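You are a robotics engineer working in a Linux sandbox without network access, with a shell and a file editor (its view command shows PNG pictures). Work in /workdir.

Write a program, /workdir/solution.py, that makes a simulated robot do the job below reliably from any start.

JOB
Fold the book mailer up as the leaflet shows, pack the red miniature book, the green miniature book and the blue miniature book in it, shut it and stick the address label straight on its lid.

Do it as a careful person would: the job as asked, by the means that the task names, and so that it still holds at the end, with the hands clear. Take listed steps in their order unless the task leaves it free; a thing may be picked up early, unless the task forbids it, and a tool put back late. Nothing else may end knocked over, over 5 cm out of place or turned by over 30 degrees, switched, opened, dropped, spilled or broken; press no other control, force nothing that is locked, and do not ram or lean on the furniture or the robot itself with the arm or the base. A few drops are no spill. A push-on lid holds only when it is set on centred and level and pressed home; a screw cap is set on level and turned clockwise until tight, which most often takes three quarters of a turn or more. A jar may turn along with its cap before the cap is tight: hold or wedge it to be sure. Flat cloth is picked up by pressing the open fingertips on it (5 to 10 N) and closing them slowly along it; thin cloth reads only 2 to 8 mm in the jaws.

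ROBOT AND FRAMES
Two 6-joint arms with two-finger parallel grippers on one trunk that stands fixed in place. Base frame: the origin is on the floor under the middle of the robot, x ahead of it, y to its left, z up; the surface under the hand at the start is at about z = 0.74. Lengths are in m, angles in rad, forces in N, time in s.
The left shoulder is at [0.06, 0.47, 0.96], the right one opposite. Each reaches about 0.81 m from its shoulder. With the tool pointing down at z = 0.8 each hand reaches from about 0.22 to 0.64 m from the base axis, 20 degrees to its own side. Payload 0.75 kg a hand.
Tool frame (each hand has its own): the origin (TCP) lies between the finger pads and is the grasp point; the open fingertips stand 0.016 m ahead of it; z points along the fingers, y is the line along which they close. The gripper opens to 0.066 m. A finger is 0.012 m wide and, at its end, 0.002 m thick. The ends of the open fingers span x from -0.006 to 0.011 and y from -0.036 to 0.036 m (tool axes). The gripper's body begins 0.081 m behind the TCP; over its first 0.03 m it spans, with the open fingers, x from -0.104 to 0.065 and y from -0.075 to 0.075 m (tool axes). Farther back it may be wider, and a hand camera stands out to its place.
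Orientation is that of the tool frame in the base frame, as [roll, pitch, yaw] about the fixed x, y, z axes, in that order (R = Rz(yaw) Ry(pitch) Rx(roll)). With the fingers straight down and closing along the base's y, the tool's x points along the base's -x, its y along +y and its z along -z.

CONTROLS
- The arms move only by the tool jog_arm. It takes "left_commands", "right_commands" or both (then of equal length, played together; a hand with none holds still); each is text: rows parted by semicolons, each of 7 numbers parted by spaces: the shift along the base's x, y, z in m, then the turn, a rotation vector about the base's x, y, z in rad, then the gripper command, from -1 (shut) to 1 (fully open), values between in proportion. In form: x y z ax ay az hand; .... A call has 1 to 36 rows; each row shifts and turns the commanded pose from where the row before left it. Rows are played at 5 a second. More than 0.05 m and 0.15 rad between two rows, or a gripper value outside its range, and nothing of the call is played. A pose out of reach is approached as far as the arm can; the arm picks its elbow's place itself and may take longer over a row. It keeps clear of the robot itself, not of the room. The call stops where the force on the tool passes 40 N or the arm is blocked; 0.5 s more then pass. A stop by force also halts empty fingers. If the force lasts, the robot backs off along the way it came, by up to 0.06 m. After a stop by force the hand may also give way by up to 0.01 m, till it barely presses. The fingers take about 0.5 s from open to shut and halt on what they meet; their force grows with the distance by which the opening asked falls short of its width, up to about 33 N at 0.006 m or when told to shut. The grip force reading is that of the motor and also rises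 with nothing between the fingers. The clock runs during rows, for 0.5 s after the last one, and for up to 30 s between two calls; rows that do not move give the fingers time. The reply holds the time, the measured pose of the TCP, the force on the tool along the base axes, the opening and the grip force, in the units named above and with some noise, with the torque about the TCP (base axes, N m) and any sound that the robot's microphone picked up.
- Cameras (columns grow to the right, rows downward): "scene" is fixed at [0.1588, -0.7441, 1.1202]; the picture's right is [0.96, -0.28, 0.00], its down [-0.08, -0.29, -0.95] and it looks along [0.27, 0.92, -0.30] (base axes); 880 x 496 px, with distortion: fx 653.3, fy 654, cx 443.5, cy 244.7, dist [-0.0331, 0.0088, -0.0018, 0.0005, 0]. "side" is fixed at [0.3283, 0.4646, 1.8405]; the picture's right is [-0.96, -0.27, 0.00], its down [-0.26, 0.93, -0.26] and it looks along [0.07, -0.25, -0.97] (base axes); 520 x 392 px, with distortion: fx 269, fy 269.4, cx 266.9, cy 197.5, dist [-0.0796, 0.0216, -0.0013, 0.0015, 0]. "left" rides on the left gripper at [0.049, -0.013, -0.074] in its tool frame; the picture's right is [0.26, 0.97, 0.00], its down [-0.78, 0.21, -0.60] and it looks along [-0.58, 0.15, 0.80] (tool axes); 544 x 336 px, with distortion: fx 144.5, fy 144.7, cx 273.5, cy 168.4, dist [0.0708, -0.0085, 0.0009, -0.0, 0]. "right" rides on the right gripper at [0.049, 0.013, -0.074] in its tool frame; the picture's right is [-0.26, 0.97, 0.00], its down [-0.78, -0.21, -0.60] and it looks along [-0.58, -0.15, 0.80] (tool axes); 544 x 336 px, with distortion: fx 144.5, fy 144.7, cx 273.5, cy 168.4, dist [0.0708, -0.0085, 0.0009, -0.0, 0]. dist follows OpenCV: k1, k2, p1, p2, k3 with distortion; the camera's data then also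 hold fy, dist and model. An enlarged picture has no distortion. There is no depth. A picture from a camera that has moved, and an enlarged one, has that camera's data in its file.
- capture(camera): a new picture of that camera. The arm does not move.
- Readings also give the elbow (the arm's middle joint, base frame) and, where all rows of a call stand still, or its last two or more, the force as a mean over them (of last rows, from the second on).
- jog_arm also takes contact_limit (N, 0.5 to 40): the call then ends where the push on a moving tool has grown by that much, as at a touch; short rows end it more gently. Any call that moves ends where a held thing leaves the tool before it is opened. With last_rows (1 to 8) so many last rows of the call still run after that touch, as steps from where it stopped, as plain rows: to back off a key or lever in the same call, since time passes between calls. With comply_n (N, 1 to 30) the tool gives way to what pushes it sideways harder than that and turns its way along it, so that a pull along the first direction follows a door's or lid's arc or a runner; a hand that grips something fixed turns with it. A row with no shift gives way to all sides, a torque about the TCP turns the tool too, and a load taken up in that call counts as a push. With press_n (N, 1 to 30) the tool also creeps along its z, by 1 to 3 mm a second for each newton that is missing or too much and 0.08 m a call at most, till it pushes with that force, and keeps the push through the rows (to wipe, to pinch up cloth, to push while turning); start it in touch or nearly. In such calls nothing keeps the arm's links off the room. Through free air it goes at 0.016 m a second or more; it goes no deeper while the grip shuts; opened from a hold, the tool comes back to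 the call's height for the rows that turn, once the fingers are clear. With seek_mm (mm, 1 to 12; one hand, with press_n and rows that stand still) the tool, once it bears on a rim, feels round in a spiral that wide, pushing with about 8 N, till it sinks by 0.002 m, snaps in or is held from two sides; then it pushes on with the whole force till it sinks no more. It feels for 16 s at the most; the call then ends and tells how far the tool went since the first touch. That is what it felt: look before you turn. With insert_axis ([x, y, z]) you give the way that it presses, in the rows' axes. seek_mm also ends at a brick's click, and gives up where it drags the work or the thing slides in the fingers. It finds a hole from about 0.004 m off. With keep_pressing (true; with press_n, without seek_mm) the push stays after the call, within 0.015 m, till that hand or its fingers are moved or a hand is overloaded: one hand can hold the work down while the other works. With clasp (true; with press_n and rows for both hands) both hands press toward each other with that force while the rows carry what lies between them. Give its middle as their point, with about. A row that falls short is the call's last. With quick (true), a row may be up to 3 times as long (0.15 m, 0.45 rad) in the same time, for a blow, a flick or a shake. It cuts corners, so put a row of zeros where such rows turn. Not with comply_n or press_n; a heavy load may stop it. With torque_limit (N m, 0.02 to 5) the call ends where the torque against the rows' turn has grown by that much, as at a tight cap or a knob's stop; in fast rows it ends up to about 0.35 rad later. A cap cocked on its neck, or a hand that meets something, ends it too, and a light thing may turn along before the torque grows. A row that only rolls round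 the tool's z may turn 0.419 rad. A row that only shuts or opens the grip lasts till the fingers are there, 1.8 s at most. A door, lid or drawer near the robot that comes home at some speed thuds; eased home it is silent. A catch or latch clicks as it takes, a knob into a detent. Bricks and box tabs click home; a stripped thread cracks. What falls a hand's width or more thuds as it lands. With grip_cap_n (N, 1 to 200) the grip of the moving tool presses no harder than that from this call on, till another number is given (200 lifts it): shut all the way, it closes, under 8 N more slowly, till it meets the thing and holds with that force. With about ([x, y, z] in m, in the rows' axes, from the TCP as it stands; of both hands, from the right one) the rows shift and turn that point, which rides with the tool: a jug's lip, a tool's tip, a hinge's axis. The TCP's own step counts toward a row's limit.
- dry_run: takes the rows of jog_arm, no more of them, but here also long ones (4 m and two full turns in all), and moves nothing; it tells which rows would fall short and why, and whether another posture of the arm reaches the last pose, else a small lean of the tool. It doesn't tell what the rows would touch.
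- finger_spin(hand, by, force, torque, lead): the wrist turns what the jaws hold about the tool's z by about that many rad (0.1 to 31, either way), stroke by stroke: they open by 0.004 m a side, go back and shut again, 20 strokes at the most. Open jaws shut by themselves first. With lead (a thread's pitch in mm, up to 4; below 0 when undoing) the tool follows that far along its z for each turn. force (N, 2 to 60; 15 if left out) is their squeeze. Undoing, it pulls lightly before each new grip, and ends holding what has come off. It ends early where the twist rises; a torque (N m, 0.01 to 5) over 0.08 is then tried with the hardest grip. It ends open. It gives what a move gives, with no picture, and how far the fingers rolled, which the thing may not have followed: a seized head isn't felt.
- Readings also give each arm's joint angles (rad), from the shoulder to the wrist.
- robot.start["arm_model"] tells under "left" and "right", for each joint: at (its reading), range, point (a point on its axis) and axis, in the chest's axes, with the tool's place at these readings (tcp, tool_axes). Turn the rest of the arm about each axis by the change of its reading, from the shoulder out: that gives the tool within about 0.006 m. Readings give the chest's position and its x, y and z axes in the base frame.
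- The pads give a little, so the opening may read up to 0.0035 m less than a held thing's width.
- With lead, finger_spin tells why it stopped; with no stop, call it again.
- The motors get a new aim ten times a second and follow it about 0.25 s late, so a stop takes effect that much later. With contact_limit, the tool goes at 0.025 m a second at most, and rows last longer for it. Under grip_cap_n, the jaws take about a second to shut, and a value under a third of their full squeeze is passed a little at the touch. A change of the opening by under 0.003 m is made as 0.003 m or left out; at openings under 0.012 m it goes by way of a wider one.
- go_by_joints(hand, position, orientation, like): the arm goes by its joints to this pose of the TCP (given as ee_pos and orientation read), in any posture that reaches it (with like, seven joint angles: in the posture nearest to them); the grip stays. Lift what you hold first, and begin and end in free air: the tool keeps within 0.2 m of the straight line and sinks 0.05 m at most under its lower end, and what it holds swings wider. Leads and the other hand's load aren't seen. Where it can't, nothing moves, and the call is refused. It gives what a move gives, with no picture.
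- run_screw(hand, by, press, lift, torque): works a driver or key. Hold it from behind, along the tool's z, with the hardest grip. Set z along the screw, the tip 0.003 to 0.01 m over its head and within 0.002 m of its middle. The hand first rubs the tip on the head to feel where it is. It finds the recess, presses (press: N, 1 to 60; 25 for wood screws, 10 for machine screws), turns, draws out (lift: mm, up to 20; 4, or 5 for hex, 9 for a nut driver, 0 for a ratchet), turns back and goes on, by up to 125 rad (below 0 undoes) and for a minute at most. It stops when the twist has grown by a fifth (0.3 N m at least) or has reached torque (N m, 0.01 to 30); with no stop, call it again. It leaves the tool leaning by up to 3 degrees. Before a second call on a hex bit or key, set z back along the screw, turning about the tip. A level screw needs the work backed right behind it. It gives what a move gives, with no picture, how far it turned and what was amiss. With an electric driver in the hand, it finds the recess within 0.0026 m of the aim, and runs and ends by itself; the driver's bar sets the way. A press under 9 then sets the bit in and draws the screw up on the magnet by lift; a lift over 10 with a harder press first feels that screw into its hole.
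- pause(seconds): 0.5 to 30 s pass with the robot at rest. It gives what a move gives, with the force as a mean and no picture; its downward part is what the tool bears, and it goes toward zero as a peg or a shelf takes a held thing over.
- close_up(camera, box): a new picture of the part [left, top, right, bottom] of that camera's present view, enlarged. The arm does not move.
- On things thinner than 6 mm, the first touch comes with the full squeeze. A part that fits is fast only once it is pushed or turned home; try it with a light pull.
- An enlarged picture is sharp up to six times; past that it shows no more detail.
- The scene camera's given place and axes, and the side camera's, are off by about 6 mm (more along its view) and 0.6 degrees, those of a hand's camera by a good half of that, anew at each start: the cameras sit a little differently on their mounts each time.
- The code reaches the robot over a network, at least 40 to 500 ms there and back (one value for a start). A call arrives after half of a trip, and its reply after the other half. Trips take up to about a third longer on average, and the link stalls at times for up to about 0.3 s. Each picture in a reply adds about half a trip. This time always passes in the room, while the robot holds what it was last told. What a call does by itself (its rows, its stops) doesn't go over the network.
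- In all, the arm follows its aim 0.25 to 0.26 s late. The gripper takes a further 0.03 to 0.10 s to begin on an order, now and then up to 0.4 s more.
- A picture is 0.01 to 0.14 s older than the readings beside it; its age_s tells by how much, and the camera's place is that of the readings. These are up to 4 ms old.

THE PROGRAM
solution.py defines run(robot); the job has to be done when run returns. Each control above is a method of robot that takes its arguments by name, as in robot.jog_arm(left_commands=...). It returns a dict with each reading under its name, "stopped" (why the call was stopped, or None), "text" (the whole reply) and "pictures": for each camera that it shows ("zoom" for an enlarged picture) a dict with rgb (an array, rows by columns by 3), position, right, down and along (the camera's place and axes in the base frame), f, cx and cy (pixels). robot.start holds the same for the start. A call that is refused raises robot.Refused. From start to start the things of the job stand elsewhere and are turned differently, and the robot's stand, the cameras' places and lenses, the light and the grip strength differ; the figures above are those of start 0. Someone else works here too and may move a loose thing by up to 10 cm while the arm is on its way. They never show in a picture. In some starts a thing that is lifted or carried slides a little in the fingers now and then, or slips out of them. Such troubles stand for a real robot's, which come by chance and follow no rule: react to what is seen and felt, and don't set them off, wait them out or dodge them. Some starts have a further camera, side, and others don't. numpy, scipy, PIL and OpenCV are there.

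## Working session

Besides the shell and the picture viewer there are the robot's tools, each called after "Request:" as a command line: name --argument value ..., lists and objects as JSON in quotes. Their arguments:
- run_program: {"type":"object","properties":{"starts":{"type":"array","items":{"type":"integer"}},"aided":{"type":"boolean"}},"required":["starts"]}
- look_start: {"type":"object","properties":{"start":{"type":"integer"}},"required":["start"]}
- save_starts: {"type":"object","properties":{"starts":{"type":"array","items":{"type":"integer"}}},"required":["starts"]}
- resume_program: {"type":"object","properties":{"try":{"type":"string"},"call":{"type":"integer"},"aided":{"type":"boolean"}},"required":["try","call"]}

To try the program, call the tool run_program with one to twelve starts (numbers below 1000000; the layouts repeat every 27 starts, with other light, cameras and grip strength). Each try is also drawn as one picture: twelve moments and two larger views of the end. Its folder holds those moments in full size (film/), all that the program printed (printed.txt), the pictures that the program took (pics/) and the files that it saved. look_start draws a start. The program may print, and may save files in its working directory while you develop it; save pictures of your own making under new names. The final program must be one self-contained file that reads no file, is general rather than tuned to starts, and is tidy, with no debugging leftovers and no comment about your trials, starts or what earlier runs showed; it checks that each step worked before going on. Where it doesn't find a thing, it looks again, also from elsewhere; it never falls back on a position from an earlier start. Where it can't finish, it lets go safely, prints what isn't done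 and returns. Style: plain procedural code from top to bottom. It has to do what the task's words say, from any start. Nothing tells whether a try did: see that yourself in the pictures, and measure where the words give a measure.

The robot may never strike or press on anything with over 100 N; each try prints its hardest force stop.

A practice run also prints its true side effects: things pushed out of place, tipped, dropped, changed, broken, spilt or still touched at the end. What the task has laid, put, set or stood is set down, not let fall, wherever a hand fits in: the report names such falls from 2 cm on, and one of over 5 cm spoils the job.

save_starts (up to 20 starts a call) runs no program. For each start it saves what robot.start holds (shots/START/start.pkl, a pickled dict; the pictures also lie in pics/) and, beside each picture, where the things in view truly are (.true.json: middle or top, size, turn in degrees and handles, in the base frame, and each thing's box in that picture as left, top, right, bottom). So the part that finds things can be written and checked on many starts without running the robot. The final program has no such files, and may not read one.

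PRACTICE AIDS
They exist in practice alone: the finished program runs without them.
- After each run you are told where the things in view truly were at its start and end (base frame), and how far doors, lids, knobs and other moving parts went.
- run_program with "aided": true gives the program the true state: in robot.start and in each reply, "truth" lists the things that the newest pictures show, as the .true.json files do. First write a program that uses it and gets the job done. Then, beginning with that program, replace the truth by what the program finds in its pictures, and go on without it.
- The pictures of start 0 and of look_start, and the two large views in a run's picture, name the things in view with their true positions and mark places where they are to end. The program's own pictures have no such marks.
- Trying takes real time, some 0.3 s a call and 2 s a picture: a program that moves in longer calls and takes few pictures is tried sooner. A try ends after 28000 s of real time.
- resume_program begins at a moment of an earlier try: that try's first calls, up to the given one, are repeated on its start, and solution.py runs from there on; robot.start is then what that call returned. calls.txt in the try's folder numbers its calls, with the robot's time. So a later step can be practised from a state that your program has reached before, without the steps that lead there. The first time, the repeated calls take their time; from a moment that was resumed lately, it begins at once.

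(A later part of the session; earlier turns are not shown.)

```bash
cd /workdir && ls -la dev exp && wc -l dev/*.py
```

```text
dev:
total 140
drwxr-xr-x  2 agent agent  4096 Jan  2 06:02 .
drwxr-xr-x 10 agent agent  4096 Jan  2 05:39 ..
-rw-r--r--  1 agent agent   903 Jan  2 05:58 a_head.py
-rw-r--r--  1 agent agent 11530 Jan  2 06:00 b_arm.py
-rw-r--r--  1 agent agent  4882 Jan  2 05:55 c_shape.py
-rw-r--r--  1 agent agent  8298 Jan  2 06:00 d_way.py
-rw-r--r--  1 agent agent  8066 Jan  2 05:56 e_cam.py
-rw-r--r--  1 agent agent  6091 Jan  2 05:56 f_cal.py
-rw-r--r--  1 agent agent  9148 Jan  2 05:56 g_find.py
-rw-r--r--  1 agent agent  2899 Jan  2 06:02 h_things.py
-rw-r--r--  1 agent agent  8430 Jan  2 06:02 i_place.py
-rw-r--r--  1 agent agent  7693 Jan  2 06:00 j_fold.py
-rw-r--r--  1 agent agent  8121 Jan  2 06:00 k_side.py
-rw-r--r--  1 agent agent  7144 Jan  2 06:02 l_pack.py
-rw-r--r--  1 agent agent  5608 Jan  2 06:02 m_shut.py
-rw-r--r--  1 agent agent  4553 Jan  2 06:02 n_label.py
-rw-r--r--  1 agent agent  3056 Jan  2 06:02 y_run.py
-rw-r--r--  1 agent agent  5875 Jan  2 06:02 z_dev.py

exp:
total 144
drwxr-xr-x  2 agent agent 4096 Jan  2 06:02 .
drwxr-xr-x 10 agent agent 4096 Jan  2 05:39 ..
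-rw-r--r--  1 agent agent 1070 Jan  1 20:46 e1.py
-rw-r--r--  1 agent agent 1099 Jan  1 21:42 e10.py
-rw-r--r--  1 agent agent 1738 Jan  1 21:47 e11.py
-rw-r--r--  1 agent agent 1646 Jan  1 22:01 e12.py
-rw-r--r--  1 agent agent 1525 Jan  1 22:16 e13.py
-rw-r--r--  1 agent agent  309 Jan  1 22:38 e14.py
-rw-r--r--  1 agent agent 2345 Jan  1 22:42 e15.py
-rw-r--r--  1 agent agent  919 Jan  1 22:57 e16.py
-rw-r--r--  1 agent agent  150 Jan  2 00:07 e17.py
-rw-r--r--  1 agent agent   85 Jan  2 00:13 e18.py
-rw-r--r--  1 agent agent  436 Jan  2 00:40 e19.py
-rw-r--r--  1 agent agent  838 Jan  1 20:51 e2.py
-rw-r--r--  1 agent agent  332 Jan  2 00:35 e20.py
-rw-r--r--  1 agent agent  375 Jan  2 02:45 e21.py
-rw-r--r--  1 agent agent  725 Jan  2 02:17 e22.py
-rw-r--r--  1 agent agent 1037 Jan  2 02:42 e23.py
-rw-r--r--  1 agent agent  246 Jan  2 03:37 e24.py
-rw-r--r--  1 agent agent  217 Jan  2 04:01 e25.py
-rw-r--r--  1 agent agent  573 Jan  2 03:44 e26.py
-rw-r--r--  1 agent agent  624 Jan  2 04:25 e27.py
-rw-r--r--  1 agent agent  244 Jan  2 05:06 e28.py
-rw-r--r--  1 agent agent  299 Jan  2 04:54 e29.py
-rw-r--r--  1 agent agent  910 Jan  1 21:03 e3.py
-rw-r--r--  1 agent agent  571 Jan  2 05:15 e30.py
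-rw-r--r--  1 agent agent 2346 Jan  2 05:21 e31.py
-rw-r--r--  1 agent agent  730 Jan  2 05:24 e32.py
-rw-r--r--  1 agent agent 1199 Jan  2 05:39 e33.py
-rw-r--r--  1 agent agent 1268 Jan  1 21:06 e4.py
-rw-r--r--  1 agent agent 1030 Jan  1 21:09 e5.py
-rw-r--r--  1 agent agent 2082 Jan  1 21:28 e6.py
-rw-r--r--  1 agent agent  472 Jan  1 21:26 e7.py
-rw-r--r--  1 agent agent 1645 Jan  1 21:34 e8.py
-rw-r--r--  1 agent agent  844 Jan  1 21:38 e9.py
-rw-r--r--  1 agent agent  327 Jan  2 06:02 full.py
    42 dev/a_head.py
   269 dev/b_arm.py
   100 dev/c_shape.py
   200 dev/d_way.py
   170 dev/e_cam.py
   118 dev/f_cal.py
   155 dev/g_find.py
    52 dev/h_things.py
   190 dev/i_place.py
   167 dev/j_fold.py
   183 dev/k_side.py
   169 dev/l_pack.py
   133 dev/m_shut.py
   106 dev/n_label.py
    85 dev/y_run.py
    81 dev/z_dev.py
  2220 total
```

```bash
cd /workdir && cat dev/a_head.py dev/b_arm.py dev/c_shape.py
```

```text
import re

import numpy as np
import cv2
from scipy.ndimage import map_coordinates
from scipy.optimize import least_squares, minimize
from scipy.spatial import cKDTree
from scipy.spatial.transform import Rotation

MM = 0.001
TABLE = 0.74
HANDS = ('left', 'right')
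SIDE = {'left': -1, 'right': 1}
OTHER = {'left': 'right', 'right': 'left'}
UP = np.array([0.0, 0.0, 1.0])


class Trouble(Exception):
    """A step that could not be completed."""


def turn(vector):
    """Rotation matrix of a rotation vector."""
    return cv2.Rodrigues(np.array(vector, float))[0]


def turn_of(matrix):
    return Rotation.from_matrix(matrix).as_rotvec()


def about_z(angle):
    return turn([0, 0, angle])


def unit(v):
    v = np.asarray(v, float)
    return v / np.linalg.norm(v, axis=-1, keepdims=True)


def cross(a, b):
    return a[..., [1, 2, 0]] * b[..., [2, 0, 1]] - a[..., [2, 0, 1]] * b[..., [1, 2, 0]]


# ---------------------------------------------------------------- arms

JOINTS = [0, 1, 3, 4, 5, 6]
TIP = np.array([0.0035, 0.0, 0.017])
OPEN = 0.066
FRICTION = np.radians([0.22, 0.75, 0.5, 0.2, 0.25, 0.2])
SAG = np.radians([0.0, 0.125, 0.06, 0.2, 0.2, 0.0])
STIFFNESS = np.array([72.0, 235.0, 275.0, 45.0, 108.0, 10.0])
PIVOT = np.array([0.35, 0.0, TABLE])
FREE = np.zeros(3)
FULL_GRIP = 200
NO_LOAD = np.zeros((0, 4))
S = {}


def chain(hand, q):
    """Tool pose, joint points and joint axes that the motors' angles q stand for."""
    m = S['model'][hand]
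    R, t, points, axes = np.eye(3), np.zeros(3), [], []
    for a, p, dq in zip(m['axis'], m['point'], q - m['at']):
        axes.append(R @ a)
        points.append(R @ p + t)
        r = turn(a * dq)
        t, R = t + R @ (p - r @ p), R @ r
    return R @ m['tcp'] + t, R @ m['tool'], np.array(points), np.array(axes)


def solve(hand, p, R, q):
    """Motor angles near q for a read pose; None where it is out of reach."""
    q = q.copy()
    for _ in range(60):
        P, Q, points, axes = chain(hand, q)
        e = np.r_[p - P, 0.2 * turn_of(R @ Q.T)]
        if np.abs(e).max() < 2e-6:
            return q
        J = np.c_[cross(axes, P - points), 0.2 * axes].T
        dq = np.linalg.solve(J.T @ J + 1e-7 * np.eye(6), J.T @ e)
        q += dq * min(1.0, 0.3 / np.abs(dq).max())
    return None


def true_pose(hand, q, cal=None):
    """Tool pose at the motor angles q, corrected by the calibration."""
    cal = S['cal'][hand] if cal is None else cal
    p, R = chain(hand, q + cal[:6])[:2]
    B = turn(cal[9:12])
    return B @ (p - PIVOT) + PIVOT + cal[6:9], B @ R


def true_solve(hand, p, R, q):
    cal = S['cal'][hand]
    B = turn(cal[9:12])
    q = solve(hand, B.T @ (p - PIVOT - cal[6:9]) + PIVOT, B.T @ R, q + cal[:6])
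    if q is None:
        return None
    q -= cal[:6]
    low, high = S['model'][hand]['range'].T
    return q if np.all((q > low + 0.03) & (q < high - 0.03)) else None


def weight_torque(hand, q):
    p, R, points, axes = chain(hand, q)
    masses = [(0.8, (points[1] + points[2]) / 2, 1), (0.85, points[3], 2), (0.25, points[4], 3),
              (0.7, p - 0.11 * R[:, 2] - 0.015 * R[:, 0], 5)]
    torque = np.zeros(6)
    for mass, centre, last in masses:
        torque[:last + 1] += (cross(centre - points, -9.8 * mass * UP) * axes).sum(1)[:last + 1]
    return torque


def take_readings(reply):
    S['reply'] = reply
    for hand in HANDS:
        p = np.array(reply[hand + '_ee_pos'])
        R = Rotation.from_euler('xyz', reply[hand + '_orientation']).as_matrix()
        q = np.array(reply[hand + '_joint angles'])[JOINTS]
        fine = solve(hand, p, R, q)
        S['q'][hand] = fine if fine is not None and np.abs(fine - q).max() < 0.01 else q
        S['read'][hand] = (p, R)


def start_arms(robot):
    start = robot.start
    S.update(robot=robot, model={}, q={}, read={}, aim={}, command={}, way={}, trim={}, cal={}, grip={}, cap={}, push={},
             load={}, pinch={}, reset=set(), unsure=set())
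    for hand in HANDS:
        m = start['arm_model'][hand]
        U, _, V = np.linalg.svd(np.array(m['tool_axes']).T)
        chest = np.array(start['chest position']).round(3)
        S['model'][hand] = dict(axis=unit(np.array(m['axis'])[JOINTS]), point=np.array(m['point'])[JOINTS] + chest,
                                at=np.array(m['at'])[JOINTS], range=np.array(m['range'])[JOINTS],
                                tcp=np.array(m['tcp']) + chest, tool=U @ V)
        S['cal'][hand] = np.zeros(18)
        S['way'][hand] = np.zeros(6)
        S['trim'][hand] = np.zeros((2, 6))
        S['grip'][hand], S['cap'][hand], S['push'][hand], S['load'][hand] = OPEN, FULL_GRIP, FREE, NO_LOAD
    take_readings(start)


def jump(hand, q):
    """Go to the motor angles q by the joints, through free air."""
    p, R = chain(hand, q)[:2]
    like = np.zeros(7)
    like[JOINTS] = q
    take_readings(S['robot'].go_by_joints(hand=hand, position=p.tolist(), like=like.tolist(),
                                          orientation=Rotation.from_matrix(R).as_euler('xyz').tolist()))
    S['command'][hand], S['aim'][hand] = (p, R), q.copy()
    S['way'][hand] = np.zeros(6)


def levers(hand, q):
    """Joint torques for each newton that the fingertips push with, along the base's axes."""
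    p, R, points, axes = chain(hand, q)
    return cross(axes, p + R @ TIP - points)


def lead(hand, q, way, push):
    """How far the command has to lead the angles q against weight and friction, and to push."""
    trim = S['trim'][hand]
    return (-SAG * weight_torque(hand, q) + way * FRICTION + (trim[1] * (1 + way) + trim[0] * (1 - way)) / 2
            + levers(hand, q) @ push / STIFFNESS)


def felt(hand):
    """The push of the fingertips, reckoned from how far the joints lag behind their command."""
    q = S['q'][hand]
    command = solve(hand, *S['command'][hand], q)
    torque = (command - q - lead(hand, q, S['way'][hand], np.zeros(3))) * STIFFNESS
    noise = STIFFNESS * FRICTION
    return np.linalg.lstsq(levers(hand, q) / noise[:, None], torque / noise, rcond=None)[0]


def row_text(hand, q, gap, push):
    """One row of a jog, from where the command stands to the motor angles q."""
    S['way'][hand] = np.clip(S['way'][hand] + (q - S['aim'][hand]) / np.radians(0.08), -1, 1)
    p, R = chain(hand, q + lead(hand, q, S['way'][hand], push))[:2]
    p0, R0 = S['command'][hand]
    shift, spin = p - p0, turn_of(R @ R0.T)
    part = 1 / max(1.0, np.linalg.norm(shift) / 0.049, np.linalg.norm(spin) / 0.149)
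    shift, spin = (shift * part).round(6), (spin * part).round(6)
    S['command'][hand], S['aim'][hand] = (p0 + shift, turn(spin) @ R0), q
    S['grip'][hand], S['push'][hand] = gap, push
    return ' '.join('%.6f' % x for x in [*shift, *spin, 2 * gap / OPEN - 1])


def play(tracks, **options):
    """Play rows of (motor angles, opening, push) for one hand or both; returns why it stopped, or None."""
    count, first = max(len(rows) for rows in tracks.values()), 0
    while first < count:
        part = range(first, min(count, first + 36))
        playing = dict(tracks)
        for hand in S['reset'] if not options else ():
            playing.setdefault(hand, [(S['aim'][hand], S['grip'][hand], S['push'][hand])])
        reply = S['robot'].jog_arm(**{hand + '_commands': ';'.join(row_text(hand, *rows[min(k, len(rows) - 1)]) for k in part)
                                      for hand, rows in playing.items()}, **options)
        take_readings(reply)
        S['reset'] -= set(playing)
        short = [hand for hand in playing if hand + ' hand out of reach' in reply['text']]
        why = reply['stopped'] or (short and 'the %s hand falls short' % short[0]) or None
        for hand in (HANDS if reply['stopped'] else short):
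            S['command'][hand] = S['read'][hand]
            S['unsure'].add(hand)
            if hand in tracks or hand in short:
                S['aim'][hand], S['way'][hand], S['push'][hand] = S['q'][hand].copy(), np.zeros(6), FREE
            else:
                S['reset'].add(hand)
        if why and 'left the tool' in why:
            first += int(re.search(r'row (\d+)', why).group(1))
            first -= first == count and len(part) > 1
        elif why:
            print('stopped:', why)
            return why
        else:
            first += 36
    return None


def recover(hand):
    """In free air after a stop: give the arm a command that is known exactly."""
    if hand in S['unsure']:
        q = S['q'][hand].copy()
        try:
            jump(hand, q + lead(hand, q, np.zeros(6), FREE))
        except S['robot'].Refused as refusal:
            print('   refused', refusal)
            return
        S['aim'][hand], S['push'][hand] = q, FREE
        S['unsure'].discard(hand)


def settle(hands, within=0.7 * MM, tries=3):
    """In free air: correct the commands until the hands stand where they were sent."""
    for attempt in range(tries + 1):
        late = {}
        for hand in hands:
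            aim, q = S['aim'][hand], S['q'][hand]
            miss = aim - q
            for j in np.flatnonzero(np.abs(S['way'][hand]) > 0.99):
                S['trim'][hand][int(S['way'][hand][j] > 0), j] += np.clip(0.7 * miss[j], -0.006, 0.006)
            if np.linalg.norm(chain(hand, aim)[0] - chain(hand, q)[0]) > within and attempt < tries:
                S['way'][hand] = np.where(np.abs(miss) > np.radians(0.06), np.sign(miss), S['way'][hand])
                late[hand] = [(aim, S['grip'][hand], FREE)] * 2
        if not late or play(late):
            return


def glide(hand, poses, speed=0.04, spin=0.5):
    """Rows that lead in straight lines through true tool poses (place, axes, opening, push), at speed m/s."""
    q = S['aim'][hand]
    p0, R0 = true_pose(hand, q)
    gap0, push0 = S['grip'][hand], S['push'][hand]
    rows = []
    for p, R, gap, push in poses:
        swing = turn_of(R @ R0.T)
        n = max(1, int(np.ceil(5 * max(np.linalg.norm(p - p0) / speed, np.linalg.norm(swing) / spin,
                                       np.linalg.norm(push - push0) / 30) - 0.01)))
        for f in np.arange(1, n + 1) / n:
            q = true_solve(hand, p0 + f * (p - p0), turn(f * swing) @ R0, q)
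            if q is None:
                raise Trouble('the %s hand cannot reach %s' % (hand, np.round(p, 3)))
            rows.append((q, gap0 + f * (gap - gap0), push0 + f * (push - push0)))
        p0, R0, gap0, push0 = p, R, gap, push
    return rows


def posture(hand, p, R):
    """Motor angles for a true tool pose, with the wrist bent downward."""
    shoulder = S['model'][hand]['point'][1]
    wrist = p - 0.2 * R[:, 2] - shoulder
    best = None
    for roll in (0.0, 1.3, -1.3):
        for twist in (0.0, 2.0, -2.0):
            seed = np.array([np.arctan2(wrist[1], wrist[0]) * SIDE[hand], 0.3, 1.4, roll, 1.0, twist])
            q = true_solve(hand, p, R, seed)
            if q is not None and q[4] > 0 and (best is None or abs(q[3]) < abs(best[3]) - 0.01):
                best = q
        if best is not None:
            return best
    raise Trouble('the %s hand cannot reach %s' % (hand, np.round(p, 3)))


def swing(hand, q0, q1, gap):
    """Rows through free air: the tool goes straight while the wrist's joints turn evenly."""
    p0, p = true_pose(hand, q0)[0], true_pose(hand, q1)[0]
    fine = []
    for f in np.linspace(0, 1, 25):
        q = q0 + f * (q1 - q0)
        for _ in range(3):
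            P, _, points, axes = chain(hand, q)
            J = cross(axes, P - points)[:3].T
            e = p0 + f * (p - p0) - true_pose(hand, q)[0]
            q[:3] += np.linalg.solve(J.T @ J + 1e-4 * np.eye(3), J.T @ e)
        fine.append(q)
    fine = np.array(fine)
    poses = [chain(hand, q)[:2] for q in fine]
    cost = [max(np.linalg.norm(b[0] - a[0]) / 0.03, np.linalg.norm(turn_of(b[1] @ a[1].T)) / 0.125, np.abs(dq).max() / 0.2)
            for a, b, dq in zip(poses, poses[1:], np.diff(fine, axis=0))]
    run = np.r_[0, np.cumsum(cost)] + np.arange(25) * 1e-6
    n = int(np.ceil(run[-1]))
    marks = np.r_[np.arange(1, n) / n, 1 - 0.4 / n, 1 - 0.1 / n, 1] * run[-1]
    return [(np.array([np.interp(m, run, fine[:, j]) for j in range(6)]), gap, FREE) for m in marks]


def pointing(azimuth, lean, roll=0.0):
    """Tool axes: fingers down, leaning toward the azimuth, rolled about themselves (degrees)."""
    a, l, r = np.radians([azimuth, lean, roll])
    return about_z(a) @ turn([0, -l, 0]) @ np.diag([-1.0, 1.0, -1.0]) @ about_z(r)


# ---------------------------------------------------------------- the mailer's shape

HALF = 1.5 * MM


def make_panels():
    """The die-cut's panels, flat: u to the right, v toward the lid, in the card's middle plane."""
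    panels = {}

    def add(name, parent, pivot, axis, outline):
        panels[name] = dict(parent=parent, pivot=np.array([*pivot, 0]) * MM, axis=np.array(axis, float),
                            outline=np.array(outline, float) * MM)

    def mirrored(half):
        return half + [(-u, v) for u, v in half[::-1]]

    notch = [(10.8 * np.cos(a), -114.3 + 11 * np.sin(a)) for a in np.radians([0, 30, 60, 88])]
    corner = [(64.3 + 23 * np.sin(a), 248 + 23 * np.cos(a)) for a in np.radians([0, 22.5, 45, 67.5, 90])]
    add('base', None, (0, 51.5), (-1, 0, 0), mirrored([(103.2, 51.5), (103.2, -51.5)]))
    add('front', 'base', (0, -51.5), (-1, 0, 0), mirrored([(100.2, -51.5), (100.2, -114.3)] + notch))
    add('back', 'base', (0, 51.5), (1, 0, 0), mirrored([(100.2, 114.6), (100.2, 51.5)]))
    add('lid', 'back', (0, 114.6), (1, 0, 0), mirrored([(92.3, 214.3), (92.3, 114.6)]))
    add('tuck', 'lid', (0, 214.3), (1, 0, 0), mirrored(corner + [(87.3, 214.3)]))
    ear = [(100, 112.6), (122.8, 111), (147.3, 96.7), (147.3, 59.3), (143.4, 55), (100, 54.2)]
    for side, s in SIDE.items():
        for name, parent, outline in [
                ('back ear', 'back', ear),
                ('front ear', 'front', [(u, -v) for u, v in ear[::-1]]),
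                ('outer', 'base', [(103.2, 51.5), (110, 52.9), (166.4, 52.9), (166.4, -52.9), (110, -52.9), (103.2, -51.5)]),
                ('top', side + ' outer', [(166.4, 48.7), (173.1, 48.7), (173.1, -48.7), (166.4, -48.7)]),
                ('inner', side + ' top', [(173.1, 48.6), (234.2, 45.7), (234.2, -45.7), (173.1, -48.6)]),
                ('wing', 'lid', [(92.1, 207.8), (146, 188.8), (146, 160), (138.4, 148), (128.5, 135), (118.6, 126.3),
                                 (110.2, 121.4), (100.2, 118.2), (92.1, 117.4)])]:
            add(side + ' ' + name, parent, (s * outline[0][0], 0), (0, -s, 0), [(s * u, v) for u, v in outline][::s])
    return panels


PANELS = make_panels()


def panel_frames(folds):
    """For each panel, the rotation and shift that take its flat points to where the folds put them."""
    frames = {}
    for name, panel in PANELS.items():
        R, t = frames.get(panel['parent'], (np.eye(3), np.zeros(3)))
        r = turn(panel['axis'] * np.radians(folds.get(name, 0.0)))
        frames[name] = (R @ r, t + R @ (panel['pivot'] - r @ panel['pivot']))
    return frames


def box_frame(place=None):
    x, y, yaw = S['box'] if place is None else place
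    return np.array([x, y, TABLE + HALF]), about_z(yaw)


def panel_points(outline, step=10 * MM):
    """Points that cover a flat panel."""
    x, y = np.meshgrid(*[np.arange(a, b, step) for a, b in zip(outline.min(0), outline.max(0))])
    inside = [p for p in np.c_[x.ravel(), y.ravel()] if cv2.pointPolygonTest(outline.astype('f4'), tuple(p), False) > 0]
    edges = [a + f * (b - a) for a, b in zip(outline, np.roll(outline, -1, 0))
             for f in np.arange(0, 1, step / np.linalg.norm(b - a))]
    return np.pad(np.array(inside + edges), ((0, 0), (0, 1)))


def panel_chart():
    """Which panel lies at each millimetre of the flat blank, whose base is at the chart's middle."""
    chart = np.full((601, 601), -1, 'i2')
    for k, panel in enumerate(PANELS.values()):
        cv2.fillPoly(chart, [np.round((panel['outline'] / MM + 300) * 16).astype('i4')], k, shift=4)
    return chart


def panel_edges():
    """Points along the panels' edges: place, outward normal, own panel, and the panel beyond (-1 for none)."""
    edges = []
    for k, panel in enumerate(PANELS.values()):
        for a, b in zip(panel['outline'], np.roll(panel['outline'], -1, 0)):
            n = max(1, int(np.linalg.norm(b - a) / (4 * MM)))
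            out = unit([a[1] - b[1], b[0] - a[0]])
            for x in a + (np.arange(n)[:, None] + 0.5) / n * (b - a):
                beyond = max(CHART[tuple(np.round(x / MM + d * out + 300).astype(int)[::-1])] for d in (2, 4))
                edges.append(([*x, 0], [*out, 0], k, beyond))
    return [np.array(column) for column in zip(*edges)]


def riders(name):
    """The panels that a crease carries along."""
    return [name] + [rider for child, panel in PANELS.items() if panel['parent'] == name for rider in riders(child)]


COVER = {name: panel_points(panel['outline']) for name, panel in PANELS.items()}
CHART = panel_chart()
EDGE, EDGE_OUT, EDGE_PANEL, EDGE_BEYOND = panel_edges()
CARRIES = np.array([[other in riders(name) for other in PANELS] for name in PANELS])


def card_points(folds):
    """Points all over the folded mailer, in its own axes."""
    return np.concatenate([COVER[name] @ R.T + t for name, (R, t) in panel_frames(folds).items()])
```

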